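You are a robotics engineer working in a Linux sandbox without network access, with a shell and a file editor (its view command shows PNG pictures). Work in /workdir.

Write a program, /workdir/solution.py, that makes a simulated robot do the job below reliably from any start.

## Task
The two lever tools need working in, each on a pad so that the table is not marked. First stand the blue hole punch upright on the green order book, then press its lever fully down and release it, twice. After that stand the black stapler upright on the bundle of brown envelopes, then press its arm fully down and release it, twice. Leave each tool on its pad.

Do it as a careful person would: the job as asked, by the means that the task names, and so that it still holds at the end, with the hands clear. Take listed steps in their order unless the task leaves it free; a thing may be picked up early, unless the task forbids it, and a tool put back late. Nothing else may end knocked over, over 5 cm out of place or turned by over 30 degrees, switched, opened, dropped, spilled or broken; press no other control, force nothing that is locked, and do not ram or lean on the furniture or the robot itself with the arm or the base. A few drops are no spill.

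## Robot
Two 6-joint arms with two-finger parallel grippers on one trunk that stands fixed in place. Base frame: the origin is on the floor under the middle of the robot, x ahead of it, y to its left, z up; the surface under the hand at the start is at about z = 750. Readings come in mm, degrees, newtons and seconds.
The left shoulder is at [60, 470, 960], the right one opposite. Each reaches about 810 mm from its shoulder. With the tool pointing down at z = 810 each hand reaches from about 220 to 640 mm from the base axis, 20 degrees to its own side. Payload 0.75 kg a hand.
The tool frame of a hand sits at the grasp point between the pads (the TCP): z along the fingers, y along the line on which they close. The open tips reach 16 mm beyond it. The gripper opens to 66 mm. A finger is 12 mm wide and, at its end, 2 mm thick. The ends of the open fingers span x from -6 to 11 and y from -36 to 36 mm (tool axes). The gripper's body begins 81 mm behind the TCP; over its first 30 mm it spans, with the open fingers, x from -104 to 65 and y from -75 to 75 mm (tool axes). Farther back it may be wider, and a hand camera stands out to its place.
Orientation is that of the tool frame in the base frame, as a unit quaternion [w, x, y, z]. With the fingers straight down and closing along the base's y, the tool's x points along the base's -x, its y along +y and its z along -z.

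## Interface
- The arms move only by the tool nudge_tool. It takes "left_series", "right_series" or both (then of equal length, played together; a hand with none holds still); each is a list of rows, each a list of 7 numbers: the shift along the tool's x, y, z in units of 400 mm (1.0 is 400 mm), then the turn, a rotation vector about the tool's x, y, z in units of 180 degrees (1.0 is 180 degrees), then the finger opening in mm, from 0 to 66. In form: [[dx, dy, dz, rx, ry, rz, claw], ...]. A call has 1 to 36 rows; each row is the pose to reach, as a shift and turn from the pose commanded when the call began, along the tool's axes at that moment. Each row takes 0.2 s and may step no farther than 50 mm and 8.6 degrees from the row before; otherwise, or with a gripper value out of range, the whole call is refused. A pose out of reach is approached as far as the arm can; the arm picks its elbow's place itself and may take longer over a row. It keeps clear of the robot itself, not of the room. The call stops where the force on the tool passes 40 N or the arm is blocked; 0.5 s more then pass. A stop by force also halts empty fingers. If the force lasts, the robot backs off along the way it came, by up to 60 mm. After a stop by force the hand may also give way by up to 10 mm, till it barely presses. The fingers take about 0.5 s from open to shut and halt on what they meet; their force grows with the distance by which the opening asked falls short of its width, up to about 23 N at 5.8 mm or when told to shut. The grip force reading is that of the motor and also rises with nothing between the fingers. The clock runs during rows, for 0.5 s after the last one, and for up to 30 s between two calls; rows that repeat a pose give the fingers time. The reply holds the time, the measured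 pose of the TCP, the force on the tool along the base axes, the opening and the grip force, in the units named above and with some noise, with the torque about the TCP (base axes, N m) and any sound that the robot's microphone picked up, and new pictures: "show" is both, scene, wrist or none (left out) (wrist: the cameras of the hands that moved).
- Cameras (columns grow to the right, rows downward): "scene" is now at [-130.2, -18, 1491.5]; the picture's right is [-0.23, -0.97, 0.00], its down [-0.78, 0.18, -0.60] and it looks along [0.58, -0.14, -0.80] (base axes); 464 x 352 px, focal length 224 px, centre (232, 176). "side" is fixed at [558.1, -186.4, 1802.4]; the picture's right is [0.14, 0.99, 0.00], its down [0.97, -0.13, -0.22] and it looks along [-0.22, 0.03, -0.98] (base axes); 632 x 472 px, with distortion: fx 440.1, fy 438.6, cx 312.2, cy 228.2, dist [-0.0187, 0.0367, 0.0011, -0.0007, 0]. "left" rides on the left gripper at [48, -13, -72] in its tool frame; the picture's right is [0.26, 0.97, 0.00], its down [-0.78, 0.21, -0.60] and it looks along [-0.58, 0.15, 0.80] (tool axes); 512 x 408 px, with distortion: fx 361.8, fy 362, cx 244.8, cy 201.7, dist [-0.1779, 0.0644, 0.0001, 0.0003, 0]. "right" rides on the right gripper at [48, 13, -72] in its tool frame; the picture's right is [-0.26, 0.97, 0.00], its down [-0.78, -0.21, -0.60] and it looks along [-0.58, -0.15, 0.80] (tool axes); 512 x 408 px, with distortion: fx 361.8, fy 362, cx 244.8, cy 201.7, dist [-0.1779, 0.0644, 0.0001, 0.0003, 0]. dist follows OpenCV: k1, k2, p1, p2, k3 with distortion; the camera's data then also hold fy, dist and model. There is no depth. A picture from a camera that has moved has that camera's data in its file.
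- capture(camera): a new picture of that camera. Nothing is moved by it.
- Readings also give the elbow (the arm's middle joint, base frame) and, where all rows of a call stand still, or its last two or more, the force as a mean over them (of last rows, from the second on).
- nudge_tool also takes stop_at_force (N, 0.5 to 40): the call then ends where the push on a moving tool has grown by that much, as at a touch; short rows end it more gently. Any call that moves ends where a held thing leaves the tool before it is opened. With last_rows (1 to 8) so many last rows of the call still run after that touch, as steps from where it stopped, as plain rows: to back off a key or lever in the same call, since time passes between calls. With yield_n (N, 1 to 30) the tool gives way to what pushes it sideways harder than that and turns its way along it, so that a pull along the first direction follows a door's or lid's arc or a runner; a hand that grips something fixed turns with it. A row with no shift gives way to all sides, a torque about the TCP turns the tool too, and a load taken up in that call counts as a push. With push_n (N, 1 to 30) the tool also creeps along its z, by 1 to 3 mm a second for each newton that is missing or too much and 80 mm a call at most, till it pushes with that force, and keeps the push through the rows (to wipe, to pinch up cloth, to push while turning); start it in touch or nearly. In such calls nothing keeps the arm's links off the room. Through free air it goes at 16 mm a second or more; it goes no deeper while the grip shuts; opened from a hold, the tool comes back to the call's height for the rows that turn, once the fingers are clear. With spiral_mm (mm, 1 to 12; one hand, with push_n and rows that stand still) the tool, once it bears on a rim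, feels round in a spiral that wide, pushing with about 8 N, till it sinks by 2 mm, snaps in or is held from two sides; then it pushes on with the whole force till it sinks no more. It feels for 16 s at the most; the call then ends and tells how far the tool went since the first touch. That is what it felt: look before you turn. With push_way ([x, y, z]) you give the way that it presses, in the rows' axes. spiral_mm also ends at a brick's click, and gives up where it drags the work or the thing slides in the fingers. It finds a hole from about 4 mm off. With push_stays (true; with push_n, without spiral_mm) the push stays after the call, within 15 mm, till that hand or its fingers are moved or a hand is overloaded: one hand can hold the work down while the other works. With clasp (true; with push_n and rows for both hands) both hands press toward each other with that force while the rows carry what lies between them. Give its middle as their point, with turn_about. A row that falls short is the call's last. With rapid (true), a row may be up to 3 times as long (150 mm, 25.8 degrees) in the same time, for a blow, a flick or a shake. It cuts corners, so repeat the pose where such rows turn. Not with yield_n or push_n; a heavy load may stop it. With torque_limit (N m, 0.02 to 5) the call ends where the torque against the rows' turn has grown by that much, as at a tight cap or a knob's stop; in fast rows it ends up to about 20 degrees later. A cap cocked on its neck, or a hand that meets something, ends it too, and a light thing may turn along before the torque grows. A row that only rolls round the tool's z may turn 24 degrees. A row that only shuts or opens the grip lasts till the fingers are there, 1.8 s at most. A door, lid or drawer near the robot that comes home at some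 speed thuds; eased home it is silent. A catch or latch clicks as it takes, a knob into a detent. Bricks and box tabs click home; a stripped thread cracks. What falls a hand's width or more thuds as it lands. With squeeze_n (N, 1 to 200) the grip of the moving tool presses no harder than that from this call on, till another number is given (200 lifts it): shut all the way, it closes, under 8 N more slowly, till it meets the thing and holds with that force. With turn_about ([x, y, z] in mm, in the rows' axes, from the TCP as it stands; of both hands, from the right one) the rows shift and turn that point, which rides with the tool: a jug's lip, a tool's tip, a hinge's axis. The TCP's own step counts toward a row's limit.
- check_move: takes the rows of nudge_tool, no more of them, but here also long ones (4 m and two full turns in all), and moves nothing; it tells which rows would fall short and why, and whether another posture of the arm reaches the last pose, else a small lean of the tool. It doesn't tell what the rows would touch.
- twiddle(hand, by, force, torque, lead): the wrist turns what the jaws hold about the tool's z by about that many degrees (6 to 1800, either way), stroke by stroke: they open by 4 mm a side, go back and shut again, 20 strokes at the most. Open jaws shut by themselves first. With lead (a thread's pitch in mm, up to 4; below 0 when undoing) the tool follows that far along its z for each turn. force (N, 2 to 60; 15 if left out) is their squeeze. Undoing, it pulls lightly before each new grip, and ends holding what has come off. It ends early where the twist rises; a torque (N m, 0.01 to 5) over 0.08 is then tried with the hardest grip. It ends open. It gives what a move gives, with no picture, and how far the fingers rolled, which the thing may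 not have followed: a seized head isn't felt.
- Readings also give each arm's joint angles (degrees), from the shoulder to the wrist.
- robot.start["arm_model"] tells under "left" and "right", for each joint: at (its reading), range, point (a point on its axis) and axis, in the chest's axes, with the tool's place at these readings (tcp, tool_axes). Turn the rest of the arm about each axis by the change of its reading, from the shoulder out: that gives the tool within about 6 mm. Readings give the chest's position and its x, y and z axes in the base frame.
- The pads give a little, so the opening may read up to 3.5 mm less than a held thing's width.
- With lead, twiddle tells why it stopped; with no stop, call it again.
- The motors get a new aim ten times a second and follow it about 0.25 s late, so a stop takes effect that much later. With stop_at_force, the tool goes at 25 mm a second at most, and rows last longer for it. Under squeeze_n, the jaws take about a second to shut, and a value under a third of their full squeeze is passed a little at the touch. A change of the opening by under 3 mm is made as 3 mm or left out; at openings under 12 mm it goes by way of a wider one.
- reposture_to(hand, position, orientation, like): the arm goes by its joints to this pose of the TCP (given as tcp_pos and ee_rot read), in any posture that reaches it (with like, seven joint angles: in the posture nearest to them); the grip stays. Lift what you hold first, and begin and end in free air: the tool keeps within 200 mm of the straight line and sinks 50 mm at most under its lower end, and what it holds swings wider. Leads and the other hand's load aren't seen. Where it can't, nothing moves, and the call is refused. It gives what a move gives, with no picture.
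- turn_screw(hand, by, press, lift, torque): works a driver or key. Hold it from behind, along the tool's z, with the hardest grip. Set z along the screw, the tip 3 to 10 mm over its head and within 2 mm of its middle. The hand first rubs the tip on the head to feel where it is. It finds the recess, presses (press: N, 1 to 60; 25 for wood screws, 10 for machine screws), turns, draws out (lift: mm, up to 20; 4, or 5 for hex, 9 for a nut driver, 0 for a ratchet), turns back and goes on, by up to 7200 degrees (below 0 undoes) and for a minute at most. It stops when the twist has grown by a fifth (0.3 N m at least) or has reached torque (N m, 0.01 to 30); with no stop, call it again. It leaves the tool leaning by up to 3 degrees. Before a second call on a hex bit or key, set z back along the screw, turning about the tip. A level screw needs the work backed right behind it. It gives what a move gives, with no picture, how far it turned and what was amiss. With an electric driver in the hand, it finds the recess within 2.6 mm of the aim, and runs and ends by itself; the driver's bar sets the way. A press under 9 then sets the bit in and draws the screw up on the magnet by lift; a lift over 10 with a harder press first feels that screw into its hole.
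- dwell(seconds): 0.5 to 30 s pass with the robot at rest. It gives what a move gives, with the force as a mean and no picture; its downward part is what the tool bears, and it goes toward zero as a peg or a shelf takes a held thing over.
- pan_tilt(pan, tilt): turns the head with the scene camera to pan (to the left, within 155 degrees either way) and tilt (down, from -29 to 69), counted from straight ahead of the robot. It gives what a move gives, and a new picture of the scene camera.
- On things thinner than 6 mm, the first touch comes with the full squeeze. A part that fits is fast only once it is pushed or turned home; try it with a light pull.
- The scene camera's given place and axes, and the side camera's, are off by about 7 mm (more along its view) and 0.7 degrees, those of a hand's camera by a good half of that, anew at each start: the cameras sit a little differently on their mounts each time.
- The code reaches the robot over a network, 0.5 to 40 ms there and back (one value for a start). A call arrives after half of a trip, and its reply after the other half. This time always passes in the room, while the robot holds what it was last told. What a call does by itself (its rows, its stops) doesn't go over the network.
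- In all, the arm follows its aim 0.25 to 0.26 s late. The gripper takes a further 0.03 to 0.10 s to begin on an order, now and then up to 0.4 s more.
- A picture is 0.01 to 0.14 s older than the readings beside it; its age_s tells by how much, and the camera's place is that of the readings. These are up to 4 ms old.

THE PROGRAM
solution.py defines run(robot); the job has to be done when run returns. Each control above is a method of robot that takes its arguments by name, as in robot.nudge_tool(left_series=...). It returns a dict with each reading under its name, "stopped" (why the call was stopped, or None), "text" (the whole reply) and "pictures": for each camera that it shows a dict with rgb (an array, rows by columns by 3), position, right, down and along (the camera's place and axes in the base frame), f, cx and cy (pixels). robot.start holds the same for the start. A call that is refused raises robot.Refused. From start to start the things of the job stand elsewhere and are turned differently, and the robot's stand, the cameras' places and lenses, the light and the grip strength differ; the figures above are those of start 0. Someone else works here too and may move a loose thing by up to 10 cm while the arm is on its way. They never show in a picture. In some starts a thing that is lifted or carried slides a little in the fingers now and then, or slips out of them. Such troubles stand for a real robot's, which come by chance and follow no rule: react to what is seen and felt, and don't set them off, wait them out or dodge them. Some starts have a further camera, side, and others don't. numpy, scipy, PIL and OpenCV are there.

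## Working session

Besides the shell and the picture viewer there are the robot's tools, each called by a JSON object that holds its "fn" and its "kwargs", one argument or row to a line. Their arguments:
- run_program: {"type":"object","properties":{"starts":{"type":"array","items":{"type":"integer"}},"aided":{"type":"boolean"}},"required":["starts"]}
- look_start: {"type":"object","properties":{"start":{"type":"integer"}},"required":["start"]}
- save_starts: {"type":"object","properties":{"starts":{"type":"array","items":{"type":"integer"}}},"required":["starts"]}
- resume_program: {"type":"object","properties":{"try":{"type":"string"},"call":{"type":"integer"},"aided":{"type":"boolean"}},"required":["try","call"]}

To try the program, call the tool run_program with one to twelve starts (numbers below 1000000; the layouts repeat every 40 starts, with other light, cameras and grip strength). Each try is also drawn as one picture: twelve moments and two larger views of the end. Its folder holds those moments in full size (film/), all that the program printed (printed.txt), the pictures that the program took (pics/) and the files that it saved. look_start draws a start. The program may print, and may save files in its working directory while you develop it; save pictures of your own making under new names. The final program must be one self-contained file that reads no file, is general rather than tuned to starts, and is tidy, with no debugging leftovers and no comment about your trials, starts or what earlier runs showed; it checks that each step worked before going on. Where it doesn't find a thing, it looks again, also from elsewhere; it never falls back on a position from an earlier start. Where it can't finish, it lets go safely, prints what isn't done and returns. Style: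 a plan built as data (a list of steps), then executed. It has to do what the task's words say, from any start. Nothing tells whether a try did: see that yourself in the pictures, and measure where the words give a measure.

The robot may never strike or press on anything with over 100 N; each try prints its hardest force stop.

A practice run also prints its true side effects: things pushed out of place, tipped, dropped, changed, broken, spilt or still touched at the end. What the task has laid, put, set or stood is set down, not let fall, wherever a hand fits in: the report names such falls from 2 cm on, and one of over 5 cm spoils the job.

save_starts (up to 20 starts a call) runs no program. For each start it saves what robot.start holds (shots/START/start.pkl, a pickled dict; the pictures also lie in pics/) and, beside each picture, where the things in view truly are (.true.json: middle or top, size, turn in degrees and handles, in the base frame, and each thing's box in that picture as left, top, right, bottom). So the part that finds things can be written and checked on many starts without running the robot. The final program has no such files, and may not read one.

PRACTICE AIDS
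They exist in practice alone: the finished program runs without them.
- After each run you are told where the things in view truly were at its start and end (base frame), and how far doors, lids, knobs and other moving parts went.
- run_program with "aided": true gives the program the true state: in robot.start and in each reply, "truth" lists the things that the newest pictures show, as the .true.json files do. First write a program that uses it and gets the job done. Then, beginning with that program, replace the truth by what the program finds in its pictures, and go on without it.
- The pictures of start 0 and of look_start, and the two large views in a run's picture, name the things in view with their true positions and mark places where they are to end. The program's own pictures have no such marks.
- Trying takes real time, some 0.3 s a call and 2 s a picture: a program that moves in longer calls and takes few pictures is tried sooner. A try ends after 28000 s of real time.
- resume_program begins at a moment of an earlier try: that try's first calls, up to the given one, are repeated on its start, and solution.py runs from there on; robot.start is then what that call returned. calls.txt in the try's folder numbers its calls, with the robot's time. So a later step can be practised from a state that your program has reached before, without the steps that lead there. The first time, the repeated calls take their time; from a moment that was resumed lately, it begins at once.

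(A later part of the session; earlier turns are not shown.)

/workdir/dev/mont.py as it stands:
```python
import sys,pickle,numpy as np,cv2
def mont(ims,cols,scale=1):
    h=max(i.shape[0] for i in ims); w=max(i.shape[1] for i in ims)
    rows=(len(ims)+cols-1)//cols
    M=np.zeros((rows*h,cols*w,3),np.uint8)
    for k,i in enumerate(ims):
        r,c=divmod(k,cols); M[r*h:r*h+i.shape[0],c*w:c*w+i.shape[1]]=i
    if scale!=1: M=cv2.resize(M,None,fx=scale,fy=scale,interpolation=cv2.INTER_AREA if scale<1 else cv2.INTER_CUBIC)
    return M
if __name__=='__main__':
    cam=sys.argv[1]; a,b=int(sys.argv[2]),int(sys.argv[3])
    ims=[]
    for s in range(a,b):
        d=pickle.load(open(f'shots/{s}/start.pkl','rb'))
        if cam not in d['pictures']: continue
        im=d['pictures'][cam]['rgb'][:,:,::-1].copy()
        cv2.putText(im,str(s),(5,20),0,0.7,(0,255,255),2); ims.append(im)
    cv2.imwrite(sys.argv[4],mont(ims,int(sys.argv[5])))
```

View /workdir/dev/m1.png

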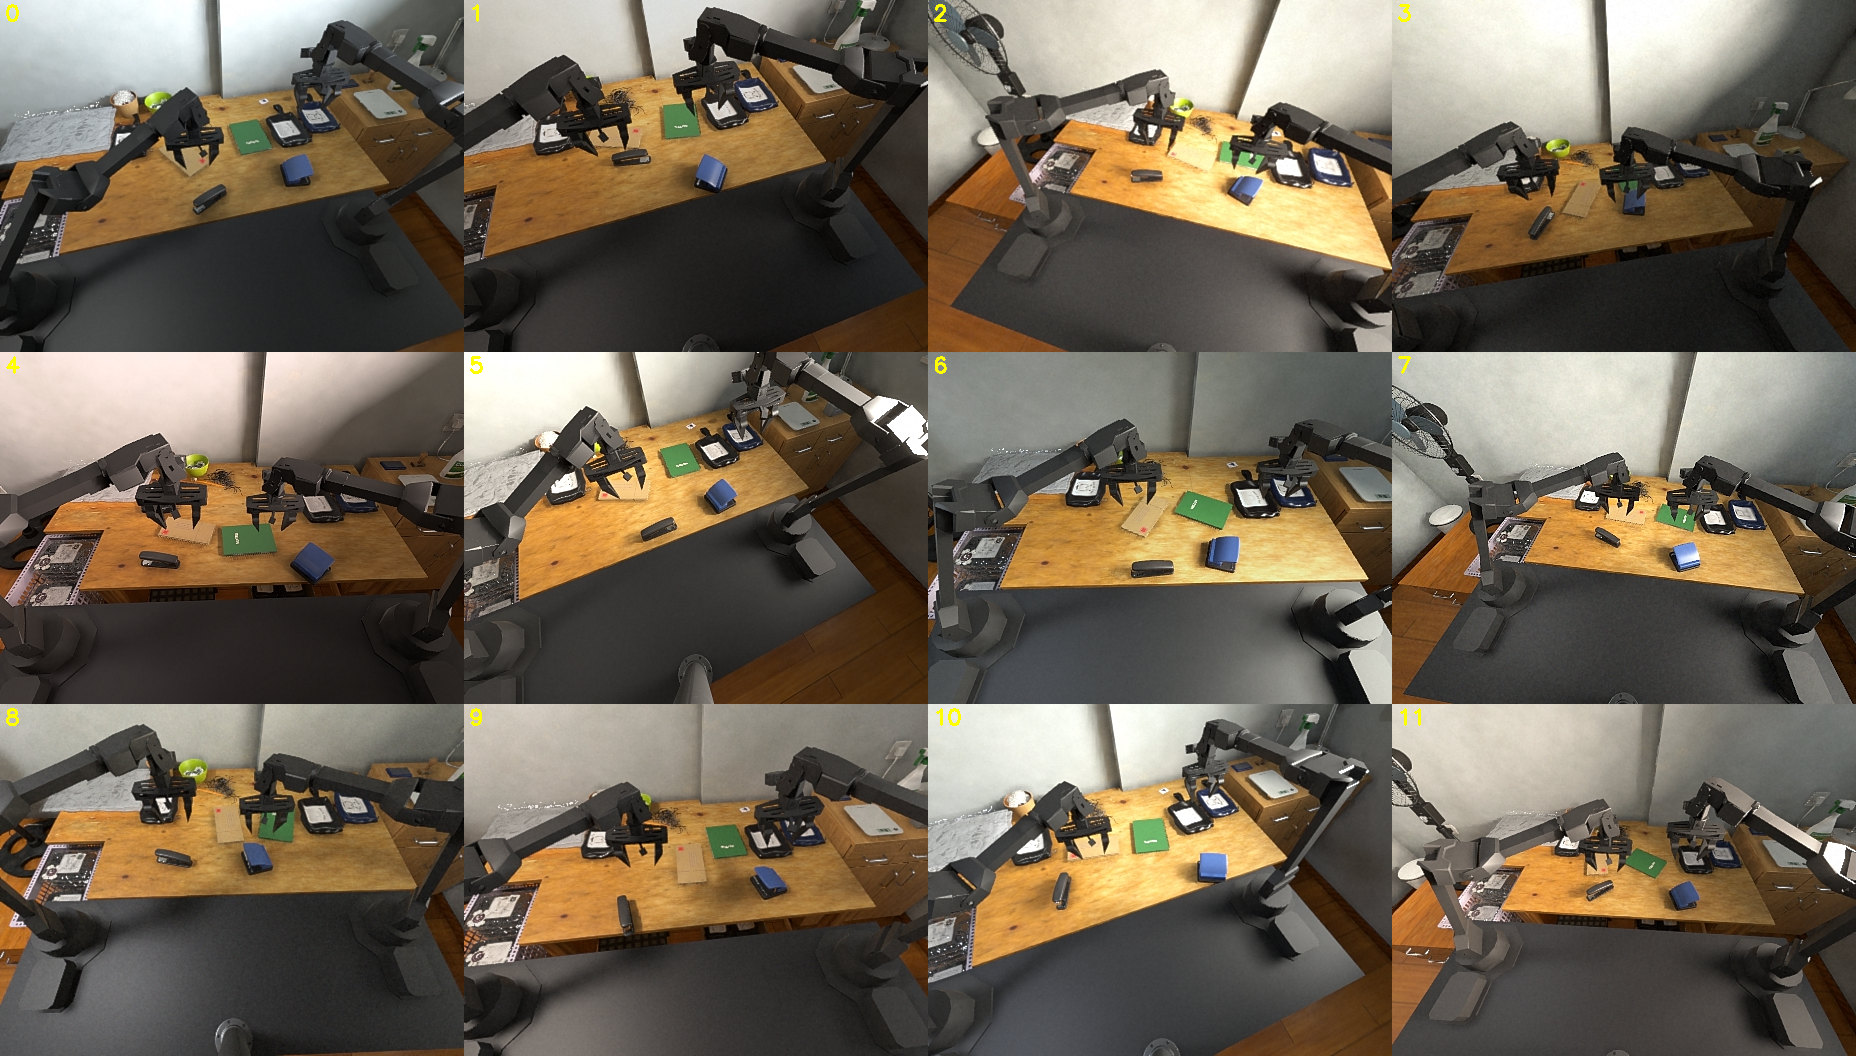

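View /workdir/dev/m2.png

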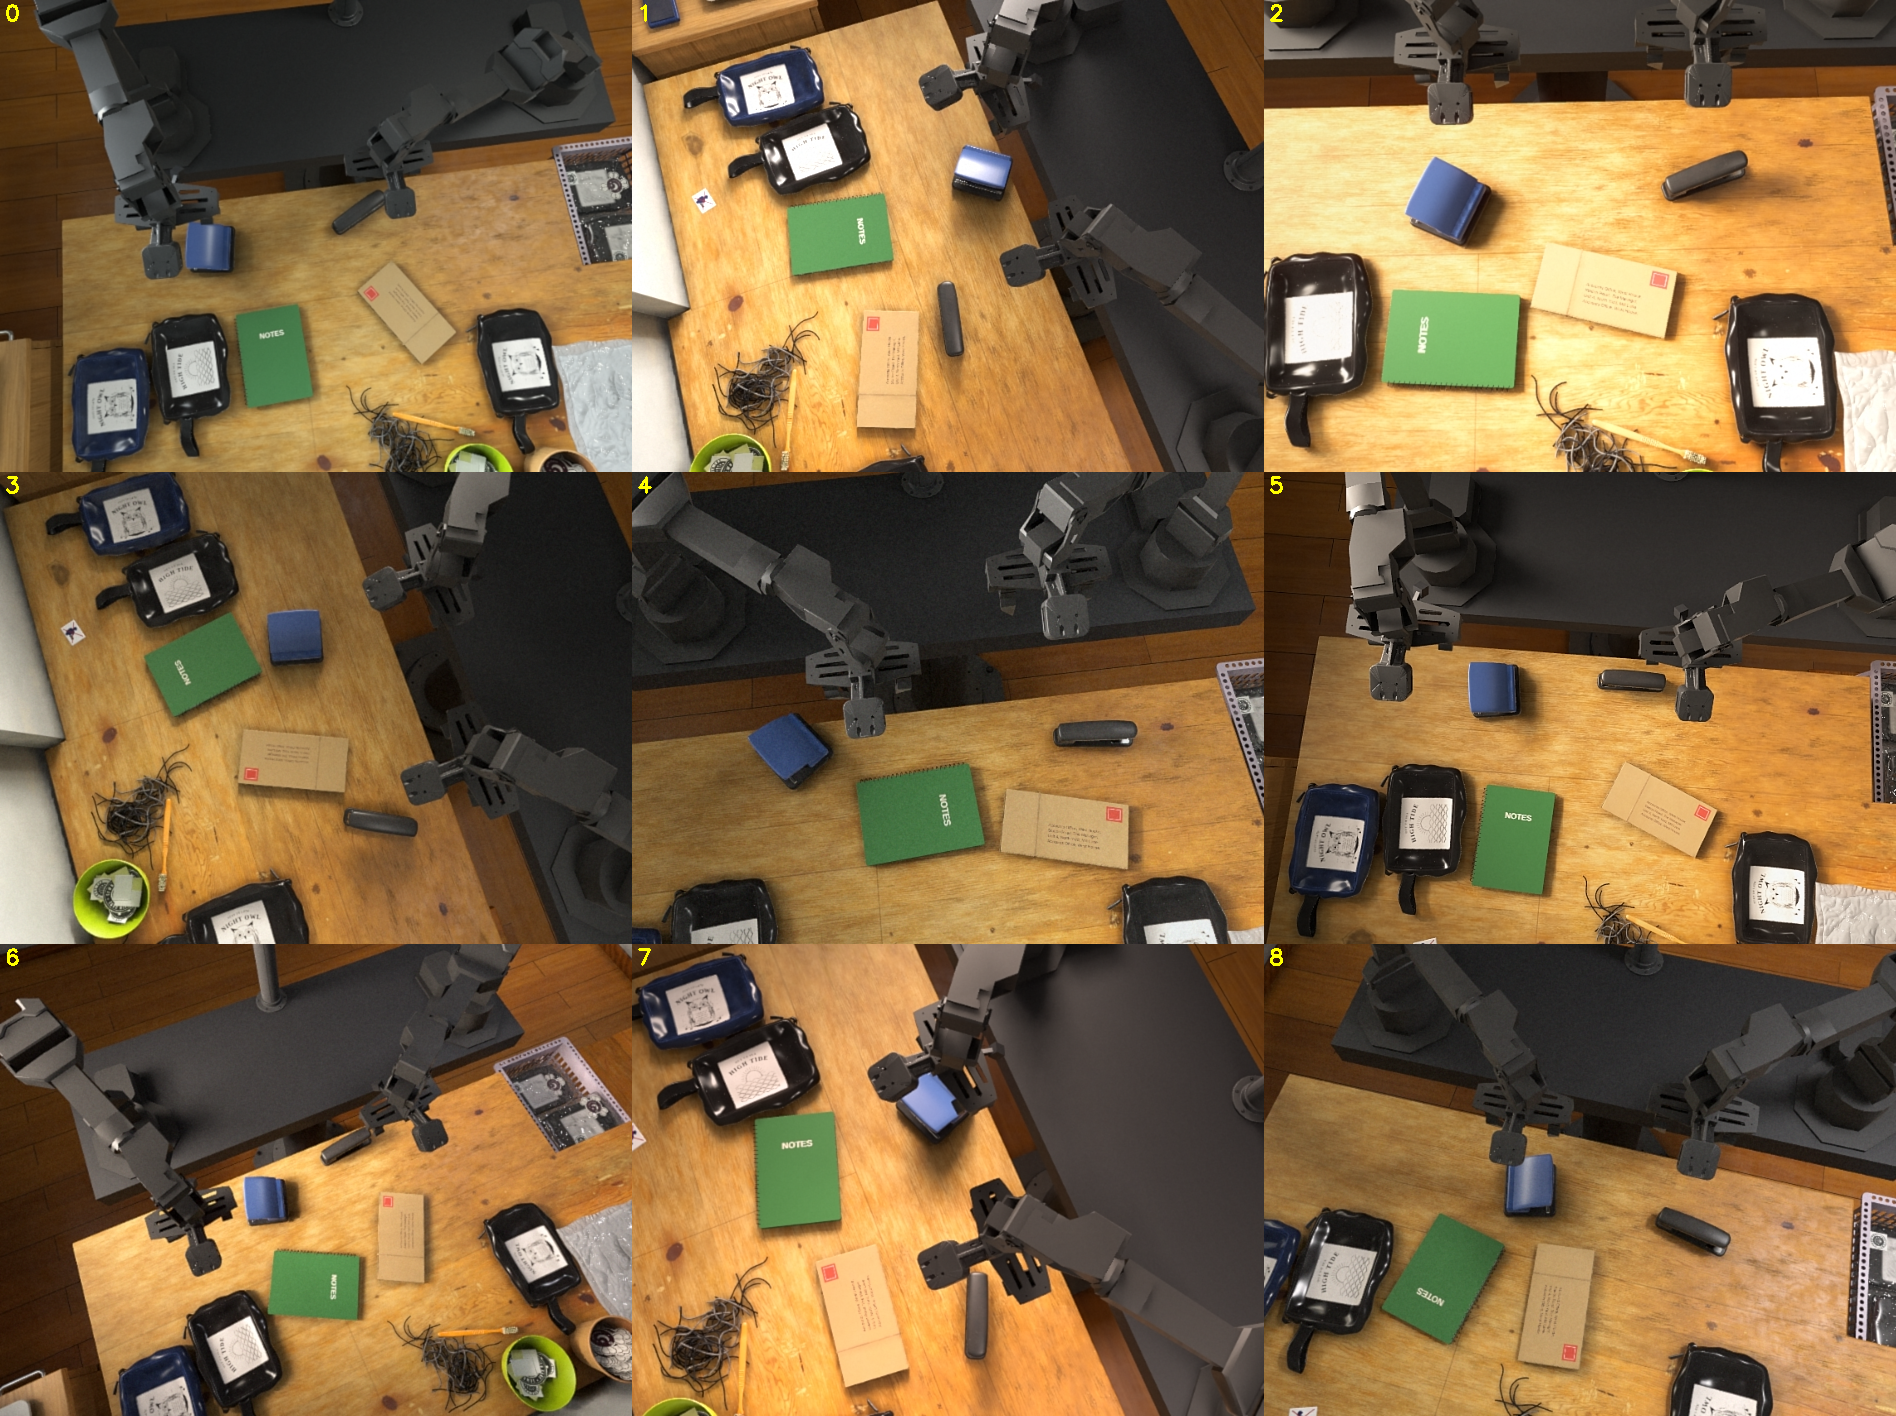

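```bash
cd /workdir; cat > dev/tr.py <<'E'
import json,pickle,glob,sys
for s in range(int(sys.argv[1]),int(sys.argv[2])):
    d=pickle.load(open(f'shots/{s}/start.pkl','rb'))
    T={}
    for f in glob.glob(f'shots/{s}/pics/*.true.json'):
        for t in json.load(open(f))['things']: T[t['name']]=t
    print(s,'L',d['left_tcp_pos'],'R',d['right_tcp_pos'],'head',d['head pan, tilt'],'sh',d['arm_model']['left']['point'][1],d['chest position'],list(d['pictures']))
    for n in ['hole punch','hole punch lever','order book','stapler','stapler arm','bundle of envelopes']:
        t=T.get(n)
        if not t: print('   ',n,'missing'); continue
        if 'size' in t: print('   ',n,t['centre'],t['size'],t['yaw'],t['foot_top_z'])
        else: print('      ',n,t['centre'],t['handles'],t['pivot'],t['shut_open'])
    print('    other',[n for n in T if n not in ['hole punch','hole punch lever','order book','stapler','stapler arm','bundle of envelopes']])
E
python3 dev/tr.py 0 20
```

```text
0 L [288.9, -23.3, 1005.6] R [358.4, -379.2, 1088.9] head [-13.2, 53.1] sh [60.0, 470.0, 0.0] [-0.1, -0.0, 959.9] ['scene', 'right', 'left', 'side']
    hole punch [350.0, -402.0, 769.0] [115.0, 105.0, 38.0] -7.0 [750.0, 788.0]
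       hole punch lever [349.0, -412.0, 808.0] [[345.0, -439.0, 822.0]] [354.0, -373.0, 784.0] [0.0, 16.0]
    order book [615.0, -286.0, 756.0] [155.0, 210.0, 13.0] 92.0 [750.0, 763.0]
    stapler [307.0, -37.0, 766.0] [150.0, 38.0, 32.0] -62.0 [750.0, 782.0]
       stapler arm [308.0, -38.0, 791.0] [[288.0, -2.0, 806.0]] [334.0, -89.0, 774.0] [0.0, 9.0]
    bundle of envelopes [558.0, 37.0, 757.0] [224.0, 114.0, 14.0] -147.0 [750.0, 764.0]
    other ['wave pouch']
1 L [276.8, 87.1, 1053.6] R [304.3, -180.6, 1087.6] head [-16.7, 57.7] sh [60.0, 470.0, 0.0] [-0.1, -0.0, 959.9] ['scene', 'right', 'left', 'side']
    hole punch [284.0, -199.0, 769.0] [115.0, 105.0, 38.0] 144.0 [750.0, 788.0]
       hole punch lever [290.0, -191.0, 808.0] [[305.0, -169.0, 822.0]] [267.0, -223.0, 784.0] [0.0, 16.0]
    order book [616.0, -172.0, 756.0] [155.0, 210.0, 13.0] 80.0 [750.0, 763.0]
    stapler [455.0, 76.0, 766.0] [150.0, 38.0, 32.0] 79.0 [750.0, 782.0]
       stapler arm [455.0, 77.0, 791.0] [[447.0, 37.0, 806.0]] [466.0, 134.0, 774.0] [0.0, 9.0]
    bundle of envelopes [602.0, 127.0, 757.0] [224.0, 114.0, 14.0] -110.0 [750.0, 764.0]
    other []
2 L [322.9, 145.4, 1050.1] R [324.6, -141.2, 1010.8] head [14.6, 52.3] sh [60.0, 470.0, 0.0] [0.0, 0.0, 959.9] ['scene', 'right', 'left', 'side']
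    hole punch [421.0, -212.0, 769.0] [115.0, 105.0, 38.0] -25.0 [750.0, 788.0]
       hole punch lever [417.0, -222.0, 808.0] [[406.0, -245.0, 822.0]] [433.0, -186.0, 784.0] [0.0, 16.0]
    order book [647.0, -204.0, 756.0] [155.0, 210.0, 13.0] 176.0 [750.0, 763.0]
    stapler [381.0, 222.0, 766.0] [150.0, 38.0, 32.0] -72.0 [750.0, 782.0]
       stapler arm [381.0, 221.0, 791.0] [[368.0, 260.0, 806.0]] [400.0, 166.0, 774.0] [0.0, 9.0]
    bundle of envelopes [570.0, 44.0, 757.0] [224.0, 114.0, 14.0] 75.0 [750.0, 764.0]
    other []
3 L [313.6, 165.5, 1071.5] R [275.4, -91.7, 1057.6] head [-9.7, 43.0] sh [60.0, 470.0, 0.0] [-0.1, 0.0, 960.1] ['scene', 'right', 'left', 'side']
    hole punch [473.0, -166.0, 769.0] [115.0, 105.0, 38.0] -14.0 [750.0, 788.0]
       hole punch lever [470.0, -176.0, 808.0] [[464.0, -202.0, 822.0]] [480.0, -138.0, 784.0] [0.0, 16.0]
    order book [676.0, -178.0, 756.0] [155.0, 210.0, 13.0] -81.0 [750.0, 763.0]
    stapler [430.0, 253.0, 766.0] [150.0, 38.0, 32.0] 152.0 [750.0, 782.0]
       stapler arm [429.0, 254.0, 791.0] [[465.0, 234.0, 806.0]] [378.0, 281.0, 774.0] [0.0, 9.0]
    bundle of envelopes [558.0, 78.0, 757.0] [224.0, 114.0, 14.0] -24.0 [750.0, 764.0]
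    other []
4 L [263.7, 122.1, 1085.7] R [328.4, -131.8, 997.5] head [-1.8, 47.6] sh [60.0, 470.0, 0.0] [0.1, -0.1, 960.0] ['scene', 'right', 'left', 'side']
    hole punch [330.0, -301.0, 769.0] [115.0, 105.0, 38.0] 38.0 [750.0, 788.0]
       hole punch lever [336.0, -309.0, 808.0] [[353.0, -330.0, 822.0]] [312.0, -278.0, 784.0] [0.0, 16.0]
    order book [471.0, -81.0, 756.0] [155.0, 210.0, 13.0] 3.0 [750.0, 763.0]
    stapler [370.0, 261.0, 766.0] [150.0, 38.0, 32.0] -97.0 [750.0, 782.0]
       stapler arm [370.0, 260.0, 791.0] [[375.0, 301.0, 806.0]] [363.0, 202.0, 774.0] [0.0, 9.0]
    bundle of envelopes [531.0, 174.0, 757.0] [224.0, 114.0, 14.0] 75.0 [750.0, 764.0]
    other []
5 L [289.8, -8.6, 1034.6] R [306.2, -409.9, 1090.5] head [-23.0, 60.7] sh [60.0, 470.0, 0.0] [-0.0, 0.1, 960.1] ['scene', 'right', 'left', 'side']
    hole punch [325.0, -350.0, 769.0] [115.0, 105.0, 38.0] 8.0 [750.0, 788.0]
       hole punch lever [326.0, -360.0, 808.0] [[330.0, -386.0, 822.0]] [321.0, -321.0, 784.0] [0.0, 16.0]
    order book [639.0, -282.0, 756.0] [155.0, 210.0, 13.0] 87.0 [750.0, 763.0]
    stapler [282.0, -52.0, 766.0] [150.0, 38.0, 32.0] 91.0 [750.0, 782.0]
       stapler arm [282.0, -51.0, 791.0] [[283.0, -92.0, 806.0]] [281.0, 7.0, 774.0] [0.0, 9.0]
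    bundle of envelopes [553.0, 25.0, 757.0] [224.0, 114.0, 14.0] 67.0 [750.0, 764.0]
    other []
6 L [349.4, 61.3, 1025.8] R [385.6, -355.4, 1003.7] head [-1.8, 51.8] sh [60.0, 470.0, 0.0] [0.2, -0.0, 960.0] ['scene', 'right', 'left', 'side']
    hole punch [324.0, -231.0, 769.0] [115.0, 105.0, 38.0] -16.0 [750.0, 788.0]
       hole punch lever [321.0, -241.0, 808.0] [[314.0, -266.0, 822.0]] [332.0, -203.0, 784.0] [0.0, 16.0]
    order book [558.0, -199.0, 756.0] [155.0, 210.0, 13.0] -27.0 [750.0, 763.0]
    stapler [270.0, 19.0, 766.0] [150.0, 38.0, 32.0] -85.0 [750.0, 782.0]
       stapler arm [270.0, 18.0, 791.0] [[266.0, 59.0, 806.0]] [275.0, -40.0, 774.0] [0.0, 9.0]
    bundle of envelopes [539.0, 45.0, 757.0] [224.0, 114.0, 14.0] 152.0 [750.0, 764.0]
    other ['wave pouch']
7 L [342.2, 91.1, 1027.7] R [317.5, -155.5, 1047.5] head [7.1, 50.8] sh [60.0, 470.0, 0.0] [0.1, -0.1, 960.1] ['scene', 'right', 'left', 'side']
    hole punch [322.0, -226.0, 769.0] [115.0, 105.0, 38.0] 112.0 [750.0, 788.0]
       hole punch lever [332.0, -222.0, 808.0] [[356.0, -212.0, 822.0]] [295.0, -237.0, 784.0] [0.0, 16.0]
    order book [605.0, -211.0, 756.0] [155.0, 210.0, 13.0] 164.0 [750.0, 763.0]
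    stapler [396.0, 159.0, 766.0] [150.0, 38.0, 32.0] -114.0 [750.0, 782.0]
       stapler arm [395.0, 158.0, 791.0] [[413.0, 195.0, 806.0]] [372.0, 105.0, 774.0] [0.0, 9.0]
    bundle of envelopes [583.0, 82.0, 757.0] [224.0, 114.0, 14.0] -96.0 [750.0, 764.0]
    other []
8 L [322.1, 147.0, 1048.1] R [336.7, -108.6, 977.9] head [-1.8, 60.3] sh [60.0, 470.0, 0.0] [-0.2, 0.0, 959.9] ['scene', 'right', 'left', 'side']
    hole punch [369.0, -114.0, 769.0] [115.0, 105.0, 38.0] -166.0 [750.0, 788.0]
       hole punch lever [367.0, -104.0, 808.0] [[360.0, -78.0, 822.0]] [376.0, -142.0, 784.0] [0.0, 16.0]
    order book [579.0, -224.0, 756.0] [155.0, 210.0, 13.0] -102.0 [750.0, 763.0]
    stapler [380.0, 221.0, 766.0] [150.0, 38.0, 32.0] -103.0 [750.0, 782.0]
       stapler arm [380.0, 220.0, 791.0] [[389.0, 260.0, 806.0]] [366.0, 164.0, 774.0] [0.0, 9.0]
    bundle of envelopes [577.0, -2.0, 757.0] [224.0, 114.0, 14.0] 6.0 [750.0, 764.0]
    other []
9 L [344.6, 82.9, 1010.7] R [314.1, -275.6, 1078.2] head [-6.6, 50.2] sh [60.0, 470.0, 0.0] [-0.1, -0.1, 959.9] ['scene', 'right', 'left', 'side']
    hole punch [414.0, -353.0, 769.0] [115.0, 105.0, 38.0] -165.0 [750.0, 788.0]
       hole punch lever [411.0, -343.0, 808.0] [[404.0, -318.0, 822.0]] [421.0, -381.0, 784.0] [0.0, 16.0]
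    order book [687.0, -240.0, 756.0] [155.0, 210.0, 13.0] 92.0 [750.0, 763.0]
    stapler [334.0, 187.0, 766.0] [150.0, 38.0, 32.0] 12.0 [750.0, 782.0]
       stapler arm [335.0, 187.0, 791.0] [[295.0, 178.0, 806.0]] [392.0, 199.0, 774.0] [0.0, 9.0]
    bundle of envelopes [565.0, -63.0, 757.0] [224.0, 114.0, 14.0] -1.0 [750.0, 764.0]
    other []
10 L [353.6, 10.2, 975.0] R [424.5, -393.1, 1027.0] head [-21.1, 56.1] sh [60.0, 470.0, 0.0] [-0.1, 0.1, 959.9] ['scene', 'right', 'left', 'side']
    hole punch [275.0, -412.0, 769.0] [115.0, 105.0, 38.0] 65.0 [750.0, 788.0]
       hole punch lever [284.0, -416.0, 808.0] [[308.0, -428.0, 822.0]] [249.0, -400.0, 784.0] [0.0, 16.0]
    order book [568.0, -251.0, 756.0] [155.0, 210.0, 13.0] 77.0 [750.0, 763.0]
    stapler [396.0, 170.0, 766.0] [150.0, 38.0, 32.0] -17.0 [750.0, 782.0]
       stapler arm [397.0, 170.0, 791.0] [[358.0, 181.0, 806.0]] [453.0, 153.0, 774.0] [0.0, 9.0]
    bundle of envelopes [582.0, 16.0, 757.0] [224.0, 114.0, 14.0] 80.0 [750.0, 764.0]
    other ['wave pouch']
11 L [280.9, 73.6, 1063.9] R [306.6, -177.9, 1108.0] head [3.4, 51.4] sh [60.0, 470.0, 0.0] [-0.2, 0.1, 960.1] ['scene', 'right', 'left', 'side']
    hole punch [383.0, -268.0, 769.0] [115.0, 105.0, 38.0] 15.0 [750.0, 788.0]
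       hole punch lever [386.0, -278.0, 808.0] [[392.0, -304.0, 822.0]] [376.0, -240.0, 784.0] [0.0, 16.0]
    order book [624.0, -93.0, 756.0] [155.0, 210.0, 13.0] 149.0 [750.0, 763.0]
    stapler [399.0, 136.0, 766.0] [150.0, 38.0, 32.0] -51.0 [750.0, 782.0]
       stapler arm [400.0, 135.0, 791.0] [[374.0, 167.0, 806.0]] [437.0, 90.0, 774.0] [0.0, 9.0]
    bundle of envelopes [620.0, 183.0, 757.0] [224.0, 114.0, 14.0] -172.0 [750.0, 764.0]
    other []
12 L [266.9, 115.0, 1079.3] R [333.7, -118.1, 1031.8] head [-9.9, 47.9] sh [60.0, 470.0, 0.0] [0.1, 0.0, 960.0] ['scene', 'right', 'left', 'side']
    hole punch [283.0, -181.0, 769.0] [115.0, 105.0, 38.0] 168.0 [750.0, 788.0]
       hole punch lever [285.0, -171.0, 808.0] [[291.0, -145.0, 822.0]] [277.0, -209.0, 784.0] [0.0, 16.0]
    order book [569.0, -56.0, 756.0] [155.0, 210.0, 13.0] -7.0 [750.0, 763.0]
    stapler [339.0, 171.0, 766.0] [150.0, 38.0, 32.0] 103.0 [750.0, 782.0]
       stapler arm [339.0, 172.0, 791.0] [[348.0, 132.0, 806.0]] [326.0, 228.0, 774.0] [0.0, 9.0]
    bundle of envelopes [624.0, 189.0, 757.0] [224.0, 114.0, 14.0] 170.0 [750.0, 764.0]
    other []
13 L [330.2, 128.7, 1028.4] R [329.5, -129.9, 1019.0] head [3.4, 47.6] sh [60.0, 470.0, 0.0] [0.2, 0.1, 959.8] ['scene', 'right', 'left', 'side']
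    hole punch [289.0, -214.0, 769.0] [115.0, 105.0, 38.0] -83.0 [750.0, 788.0]
       hole punch lever [279.0, -215.0, 808.0] [[253.0, -218.0, 822.0]] [318.0, -211.0, 784.0] [0.0, 16.0]
    order book [554.0, -146.0, 756.0] [155.0, 210.0, 13.0] 96.0 [750.0, 763.0]
    stapler [317.0, 283.0, 766.0] [150.0, 38.0, 32.0] -89.0 [750.0, 782.0]
       stapler arm [317.0, 282.0, 791.0] [[316.0, 323.0, 806.0]] [318.0, 224.0, 774.0] [0.0, 9.0]
    bundle of envelopes [490.0, 133.0, 757.0] [224.0, 114.0, 14.0] 18.0 [750.0, 764.0]
    other []
14 L [275.3, 92.3, 1061.0] R [331.2, -126.0, 1032.2] head [-1.1, 48.2] sh [60.0, 470.0, 0.0] [0.0, 0.0, 960.2] ['scene', 'right', 'left', 'side']
    hole punch [292.0, -263.0, 769.0] [115.0, 105.0, 38.0] -93.0 [750.0, 788.0]
       hole punch lever [282.0, -262.0, 808.0] [[255.0, -261.0, 822.0]] [321.0, -264.0, 784.0] [0.0, 16.0]
    order book [483.0, -171.0, 756.0] [155.0, 210.0, 13.0] 177.0 [750.0, 763.0]
    stapler [324.0, 316.0, 766.0] [150.0, 38.0, 32.0] 87.0 [750.0, 782.0]
       stapler arm [324.0, 317.0, 791.0] [[322.0, 276.0, 806.0]] [327.0, 375.0, 774.0] [0.0, 9.0]
    bundle of envelopes [501.0, 104.0, 757.0] [224.0, 114.0, 14.0] 67.0 [750.0, 764.0]
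    other []
15 L [335.2, 114.4, 1035.8] R [318.8, -154.0, 1018.9] head [-14.3, 57.7] sh [60.0, 470.0, 0.0] [-0.2, -0.0, 960.1] ['scene', 'right', 'left', 'side']
    hole punch [349.0, -215.0, 769.0] [115.0, 105.0, 38.0] 26.0 [750.0, 788.0]
       hole punch lever [354.0, -224.0, 808.0] [[365.0, -248.0, 822.0]] [336.0, -189.0, 784.0] [0.0, 16.0]
    order book [610.0, -171.0, 756.0] [155.0, 210.0, 13.0] -7.0 [750.0, 763.0]
    stapler [259.0, 155.0, 766.0] [150.0, 38.0, 32.0] -83.0 [750.0, 782.0]
       stapler arm [259.0, 154.0, 791.0] [[254.0, 195.0, 806.0]] [266.0, 96.0, 774.0] [0.0, 9.0]
    bundle of envelopes [449.0, 131.0, 757.0] [224.0, 114.0, 14.0] -5.0 [750.0, 764.0]
    other []
16 L [347.2, 71.5, 1039.3] R [315.1, -162.8, 1045.5] head [-16.6, 65.0] sh [60.0, 470.0, 0.0] [0.0, -0.1, 960.2] ['scene', 'right', 'left', 'side']
    hole punch [359.0, -330.0, 769.0] [115.0, 105.0, 38.0] 179.0 [750.0, 788.0]
       hole punch lever [359.0, -320.0, 808.0] [[360.0, -293.0, 822.0]] [359.0, -359.0, 784.0] [0.0, 16.0]
    order book [508.0, -79.0, 756.0] [155.0, 210.0, 13.0] 89.0 [750.0, 763.0]
    stapler [338.0, 96.0, 766.0] [150.0, 38.0, 32.0] 158.0 [750.0, 782.0]
       stapler arm [337.0, 97.0, 791.0] [[375.0, 81.0, 806.0]] [283.0, 118.0, 774.0] [0.0, 9.0]
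    bundle of envelopes [646.0, 101.0, 757.0] [224.0, 114.0, 14.0] -12.0 [750.0, 764.0]
    other []
17 L [186.8, 470.0, 912.7] R [187.4, -470.2, 914.3] head [9.4, 53.2] sh [60.0, 470.0, 0.0] [0.1, 0.0, 959.8] ['scene', 'right', 'left', 'side']
    hole punch [455.0, 151.0, 769.0] [115.0, 105.0, 38.0] 97.0 [750.0, 788.0]
       hole punch lever [466.0, 153.0, 808.0] [[492.0, 156.0, 822.0]] [427.0, 148.0, 784.0] [0.0, 16.0]
    order book [660.0, 332.0, 756.0] [155.0, 210.0, 13.0] 150.0 [750.0, 763.0]
    stapler [246.0, 387.0, 766.0] [150.0, 38.0, 32.0] 169.0 [750.0, 782.0]
       stapler arm [245.0, 387.0, 791.0] [[286.0, 380.0, 806.0]] [188.0, 398.0, 774.0] [0.0, 9.0]
    bundle of envelopes [406.0, 496.0, 757.0] [224.0, 114.0, 14.0] 54.0 [750.0, 764.0]
    other ['owl pouch', 'toothbrush', 'tag cord']
18 L [320.7, 150.1, 1038.2] R [377.2, -179.3, 1009.6] head [4.3, 56.6] sh [60.0, 470.0, 0.0] [0.0, 0.0, 960.0] ['scene', 'right', 'left', 'side']
    hole punch [291.0, -138.0, 769.0] [115.0, 105.0, 38.0] -119.0 [750.0, 788.0]
       hole punch lever [282.0, -133.0, 808.0] [[259.0, -120.0, 822.0]] [316.0, -152.0, 784.0] [0.0, 16.0]
    order book [670.0, -214.0, 756.0] [155.0, 210.0, 13.0] 83.0 [750.0, 763.0]
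    stapler [307.0, 121.0, 766.0] [150.0, 38.0, 32.0] -117.0 [750.0, 782.0]
       stapler arm [306.0, 120.0, 791.0] [[325.0, 157.0, 806.0]] [280.0, 68.0, 774.0] [0.0, 9.0]
    bundle of envelopes [546.0, 66.0, 757.0] [224.0, 114.0, 14.0] 103.0 [750.0, 764.0]
    other ['wave pouch']
19 L [303.4, 183.1, 1079.7] R [286.6, -42.3, 1055.7] head [-1.8, 55.7] sh [60.0, 470.0, 0.0] [-0.0, -0.2, 960.0] ['scene', 'right', 'left', 'side']
    hole punch [287.0, -74.0, 769.0] [115.0, 105.0, 38.0] 97.0 [750.0, 788.0]
       hole punch lever [297.0, -73.0, 808.0] [[323.0, -70.0, 822.0]] [258.0, -77.0, 784.0] [0.0, 16.0]
    order book [515.0, -97.0, 756.0] [155.0, 210.0, 13.0] -97.0 [750.0, 763.0]
    stapler [265.0, 246.0, 766.0] [150.0, 38.0, 32.0] 106.0 [750.0, 782.0]
       stapler arm [265.0, 247.0, 791.0] [[276.0, 207.0, 806.0]] [249.0, 303.0, 774.0] [0.0, 9.0]
    bundle of envelopes [499.0, 136.0, 757.0] [224.0, 114.0, 14.0] 143.0 [750.0, 764.0]
    other []
```

{"fn": "save_starts", "kwargs": {
  "starts": [20,21,22,23,24,25,26,27,28,29,30,31,32,33,34,35,36,37,38,39]
}}

```text
shots/20: start.pkl, pics/000_scene.true.json, pics/000_right.true.json, pics/000_left.true.json, pics/000_side.true.json
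shots/21: start.pkl, pics/000_scene.true.json, pics/000_right.true.json, pics/000_left.true.json, pics/000_side.true.json
shots/22: start.pkl, pics/000_scene.true.json, pics/000_right.true.json, pics/000_left.true.json, pics/000_side.true.json
shots/23: start.pkl, pics/000_scene.true.json, pics/000_right.true.json, pics/000_left.true.json, pics/000_side.true.json
shots/24: start.pkl, pics/000_scene.true.json, pics/000_right.true.json, pics/000_left.true.json, pics/000_side.true.json
shots/25: start.pkl, pics/000_scene.true.json, pics/000_right.true.json, pics/000_left.true.json, pics/000_side.true.json
shots/26: start.pkl, pics/000_scene.true.json, pics/000_right.true.json, pics/000_left.true.json, pics/000_side.true.json
shots/27: start.pkl, pics/000_scene.true.json, pics/000_right.true.json, pics/000_left.true.json, pics/000_side.true.json
shots/28: start.pkl, pics/000_scene.true.json, pics/000_right.true.json, pics/000_left.true.json, pics/000_side.true.json
shots/29: start.pkl, pics/000_scene.true.json, pics/000_right.true.json, pics/000_left.true.json, pics/000_side.true.json
shots/30: start.pkl, pics/000_scene.true.json, pics/000_right.true.json, pics/000_left.true.json, pics/000_side.true.json
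shots/31: start.pkl, pics/000_scene.true.json, pics/000_right.true.json, pics/000_left.true.json, pics/000_side.true.json
shots/32: start.pkl, pics/000_scene.true.json, pics/000_right.true.json, pics/000_left.true.json, pics/000_side.true.json
shots/33: start.pkl, pics/000_scene.true.json, pics/000_right.true.json, pics/000_left.true.json, pics/000_side.true.json
shots/34: start.pkl, pics/000_scene.true.json, pics/000_right.true.json, pics/000_left.true.json, pics/000_side.true.json
shots/35: start.pkl, pics/000_scene.true.json, pics/000_right.true.json, pics/000_left.true.json, pics/000_side.true.json
shots/36: start.pkl, pics/000_scene.true.json, pics/000_right.true.json, pics/000_left.true.json, pics/000_side.true.json
shots/37: start.pkl, pics/000_scene.true.json, pics/000_right.true.json, pics/000_left.true.json, pics/000_side.true.json
shots/38: start.pkl, pics/000_scene.true.json, pics/000_right.true.json, pics/000_left.true.json, pics/000_side.true.json
shots/39: start.pkl, pics/000_scene.true.json, pics/000_right.true.json, pics/000_left.true.json, pics/000_side.true.json
```

```bash
cd /workdir; cat > dev/tr2.py <<'E'
import json,pickle,glob,sys
for s in range(int(sys.argv[1]),int(sys.argv[2])):
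    d=pickle.load(open(f'shots/{s}/start.pkl','rb'))
    T={}
    for f in glob.glob(f'shots/{s}/pics/*.true.json'):
        for t in json.load(open(f))['things']: T[t['name']]=t
    o=''
    for n in ['hole punch','order book','stapler','bundle of envelopes']:
        t=T.get(n)
        o+=' | %4d %4d %4d z%d'%(t['centre'][0],t['centre'][1],t['yaw'],t['foot_top_z'][0]) if t else ' | missing'
    print('%2d'%s,o,[int(v) for v in d['left_tcp_pos']],[int(v) for v in d['right_tcp_pos']],'side' in d['pictures'], round(d['pictures']['scene']['f']),round(d['pictures']['left']['f']),d['pictures']['left']['rgb'].shape[:2],d['pictures']['scene']['position'].round())
E
python3 dev/tr2.py 0 40
cat > dev/crops.py <<'E'
import json,pickle,glob,sys,cv2,numpy as np
sys.path.insert(0,'dev')
from mont import mont
name=sys.argv[1]
ims=[]
for s in range(40):
    d=pickle.load(open(f'shots/{s}/start.pkl','rb'))
    for cam in ['left','right']:
        for t in json.load(open(f'shots/{s}/pics/000_{cam}.true.json'))['things']:
            if t['name']==name:
                b=t['box']
                im=d['pictures'][cam]['rgb'][:,:,::-1]
                if b[1]>15 and b[0]>0 and b[2]<im.shape[1]-1:
                    c=im[max(0,b[1]-50):b[3]+20,max(0,b[0]-25):b[2]+25]
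                    k=380/max(c.shape[:2]); c=cv2.resize(c,None,fx=k,fy=k,interpolation=cv2.INTER_CUBIC)
                    c=(255*(c/255.)**0.7).astype(np.uint8)
                    cv2.putText(c,str(s),(5,20),0,0.7,(0,255,255),2); ims.append(c)
print(len(ims))
cv2.imwrite(sys.argv[2],mont(ims[:15],5))
E
python3 dev/crops.py 'hole punch' dev/m1.png;  python3 dev/crops.py 'stapler' dev/m2.png
```

```text
 0  |  350 -402   -7 z750 |  615 -286   92 z750 |  307  -37  -62 z750 |  558   37 -147 z750 [288, -23, 1005] [358, -379, 1088] True 224 362 (408, 512) [-130.  -18. 1492.]
 1  |  284 -199  144 z750 |  616 -172   80 z750 |  455   76   79 z750 |  602  127 -110 z750 [276, 87, 1053] [304, -180, 1087] True 226 362 (408, 512) [-136.  -21. 1485.]
 2  |  421 -212  -25 z750 |  647 -204  176 z750 |  381  222  -72 z750 |  570   44   75 z750 [322, 145, 1050] [324, -141, 1010] True 197 362 (408, 512) [-130.   20. 1493.]
 3  |  473 -166  -14 z750 |  676 -178  -81 z750 |  430  253  152 z750 |  558   78  -24 z750 [313, 165, 1071] [275, -91, 1057] True 197 362 (408, 512) [-119.  -15. 1506.]
 4  |  330 -301   38 z750 |  471  -81    3 z750 |  370  261  -97 z750 |  531  174   75 z750 [263, 122, 1085] [328, -131, 997] True 234 362 (408, 512) [-122.   -3. 1500.]
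 5  |  325 -350    8 z750 |  639 -282   87 z750 |  282  -52   91 z750 |  553   25   67 z750 [289, -8, 1034] [306, -409, 1090] True 203 362 (408, 512) [-143.  -27. 1482.]
 6  |  324 -231  -16 z750 |  558 -199  -27 z750 |  270   19  -85 z750 |  539   45  152 z750 [349, 61, 1025] [385, -355, 1003] True 233 362 (408, 512) [-127.   -2. 1493.]
 7  |  322 -226  112 z750 |  605 -211  164 z750 |  396  159 -114 z750 |  583   82  -96 z750 [342, 91, 1027] [317, -155, 1047] True 173 362 (408, 512) [-126.   10. 1495.]
 8  |  369 -114 -166 z750 |  579 -224 -102 z750 |  380  221 -103 z750 |  577   -2    6 z750 [322, 147, 1048] [336, -108, 977] True 215 362 (408, 512) [-137.   -2. 1482.]
 9  |  414 -353 -165 z750 |  687 -240   92 z750 |  334  187   12 z750 |  565  -63   -1 z750 [344, 82, 1010] [314, -275, 1078] True 237 362 (408, 512) [-125.   -9. 1496.]
10  |  275 -412   65 z750 |  568 -251   77 z750 |  396  170  -17 z750 |  582   16   80 z750 [353, 10, 975] [424, -393, 1027] True 216 362 (408, 512) [-136.  -27. 1488.]
11  |  383 -268   15 z750 |  624  -93  149 z750 |  399  136  -51 z750 |  620  183 -172 z750 [280, 73, 1063] [306, -177, 1108] True 179 362 (408, 512) [-126.    5. 1494.]
12  |  283 -181  168 z750 |  569  -56   -7 z750 |  339  171  103 z750 |  624  189  170 z750 [266, 115, 1079] [333, -118, 1031] True 240 362 (408, 512) [-124.  -14. 1499.]
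13  |  289 -214  -83 z750 |  554 -146   96 z750 |  317  283  -89 z750 |  490  133   18 z750 [330, 128, 1028] [329, -129, 1019] True 214 362 (408, 512) [-122.    5. 1499.]
14  |  292 -263  -93 z750 |  483 -171  177 z750 |  324  316   87 z750 |  501  104   67 z750 [275, 92, 1061] [331, -126, 1032] True 199 362 (408, 512) [-123.   -2. 1498.]
15  |  349 -215   26 z750 |  610 -171   -7 z750 |  259  155  -83 z750 |  449  131   -5 z750 [335, 114, 1035] [318, -154, 1018] True 198 362 (408, 512) [-136.  -18. 1485.]
16  |  359 -330  179 z750 |  508  -79   89 z750 |  338   96  158 z750 |  646  101  -12 z750 [347, 71, 1039] [315, -162, 1045] True 182 362 (408, 512) [-146.  -18. 1477.]
17  |  455  151   97 z750 |  660  332  150 z750 |  246  387  169 z750 |  406  496   54 z750 [186, 470, 912] [187, -470, 914] True 189 362 (408, 512) [-129.   13. 1491.]
18  |  291 -138 -119 z750 |  670 -214   83 z750 |  307  121 -117 z750 |  546   66  103 z750 [320, 150, 1038] [377, -179, 1009] True 174 362 (408, 512) [-132.    6. 1487.]
19  |  287  -74   97 z750 |  515  -97  -97 z750 |  265  246  106 z750 |  499  136  143 z750 [303, 183, 1079] [286, -42, 1055] True 223 362 (408, 512) [-131.   -2. 1488.]
20  |  315 -343   62 z750 |  620 -271  -97 z750 |  316  202  114 z750 |  557   26  146 z750 [340, 97, 1001] [352, -225, 1081] True 201 362 (408, 512) [-134.  -21. 1488.]
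21  |  319 -198 -173 z750 |  571 -242  161 z750 |  406  134   29 z750 |  633   72 -171 z750 [339, 99, 1031] [307, -177, 1093] True 216 362 (408, 512) [-137.  -14. 1483.]
22  |  343 -227   -6 z750 |  646 -198 -106 z750 |  368   90  -28 z750 |  592   62  118 z750 [279, 79, 1068] [354, -223, 1074] True 185 362 (408, 512) [-116.   -8. 1511.]
23  |  306 -248  162 z750 |  539 -294  -93 z750 |  290  -74 -125 z750 |  549  -17  -19 z750 [353, 1, 975] [306, -348, 1081] True 174 362 (408, 512) [-130.  -34. 1498.]
24  |  308 -268 -120 z750 |  643  -97    3 z750 |  447  262  171 z750 |  574  113 -176 z750 [315, 162, 1042] [385, -162, 977] True 175 362 (408, 512) [-128.    3. 1492.]
25  |  336 -272  120 z750 |  618 -155   77 z750 |  325  258  -69 z750 |  540  106  -73 z750 [338, 104, 1034] [369, -196, 1025] True 241 362 (408, 512) [-128.    6. 1492.]
26  |  308 -174  113 z750 |  518 -189  -93 z750 |  279   75  107 z750 |  408   95   97 z750 [274, 96, 1067] [462, -342, 999] True 228 362 (408, 512) [-123.    4. 1499.]
27  |  319 -130   31 z750 |  551 -222  -78 z750 |  294  101  -33 z750 |  590   82  -90 z750 [387, 156, 977] [325, -141, 1043] True 184 362 (408, 512) [-126.  -27. 1500.]
28  |  313 -236  -10 z750 |  594 -202  -80 z750 |  359  233   39 z750 |  510  164   90 z750 [335, 114, 977] [372, -191, 1002] True 229 362 (408, 512) [-135.    4. 1484.]
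29  |  341 -265  -43 z750 |  530 -218  -10 z750 |  388  112   60 z750 |  626   83  -56 z750 [349, 53, 976] [365, -203, 1012] True 219 362 (408, 512) [-122.  -13. 1502.]
30  |  324 -166 -164 z750 |  608 -151   14 z750 |  361  218   47 z750 |  559  142    6 z750 [370, 193, 1012] [329, -131, 1010] True 173 362 (408, 512) [-124.   12. 1499.]
31  |  349 -170 -149 z750 |  667 -176   85 z750 |  315  146 -104 z750 |  609   80  -39 z750 [339, 100, 978] [315, -162, 1046] True 198 362 (408, 512) [-128.   16. 1493.]
32  |  269  -97  101 z750 |  593  -65  176 z750 |  268  150  114 z750 |  586  170   -6 z750 [385, 160, 977] [280, -73, 1067] True 180 362 (408, 512) [-137.  -22. 1485.]
33  |  393 -231 -163 z750 |  607 -203   65 z750 |  395  189  -86 z750 |  595   83  -68 z750 [337, 107, 1016] [367, -200, 1018] True 220 362 (408, 512) [-131.  -13. 1489.]
34  |  357 -366  -55 z750 |  560 -228   86 z750 |  400  -25  131 z750 |  583   27  -70 z750 [353, 20, 1008] [414, -396, 1091] True 229 362 (408, 512) [-136.   -7. 1483.]
35  |  306 -298   24 z750 |  603 -152   55 z750 |  301  312  114 z750 |  542  143 -175 z750 [369, 196, 1039] [388, -153, 977] True 183 362 (408, 512) [-140.    8. 1480.]
36  |  389 -141 -133 z750 |  583 -113    0 z750 |  411  123  142 z750 |  622  178  -15 z750 [326, 138, 1029] [320, -149, 1067] True 240 362 (408, 512) [-131.   13. 1489.]
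37  |  277 -184 -163 z750 |  608 -254  104 z750 |  373  -15  161 z750 |  590   29 -109 z750 [289, 22, 1061] [456, -361, 1029] True 193 362 (408, 512) [-136.  -12. 1484.]
38  |  270 -148    8 z750 |  513 -111  -91 z750 |  316   29 -127 z750 |  520  125  163 z750 [346, 70, 976] [260, -127, 1087] True 174 362 (408, 512) [-131.  -29. 1495.]
39  |  294 -210  -28 z750 |  616 -194   65 z750 |  428   33   62 z750 |  624  111    1 z750 [345, 75, 977] [306, -177, 1084] True 204 362 (408, 512) [-124.  -15. 1499.]Traceback (most recent call last):
  File "/workdir/dev/crops.py", line 11, in <module>
    b=t['box']
      ~^^^^^^^
KeyError: 'box'
Traceback (most recent call last):
  File "/workdir/dev/crops.py", line 11, in <module>
    b=t['box']
      ~^^^^^^^
KeyError: 'box'
```

```bash
cd /workdir; sed -i "s/if t\['name'\]==name:/if t['name']==name and 'box' in t:/" dev/crops.py; python3 dev/crops.py 'hole punch' dev/m1.png;  python3 dev/crops.py 'stapler' dev/m2.png
```

```text
5
18
```

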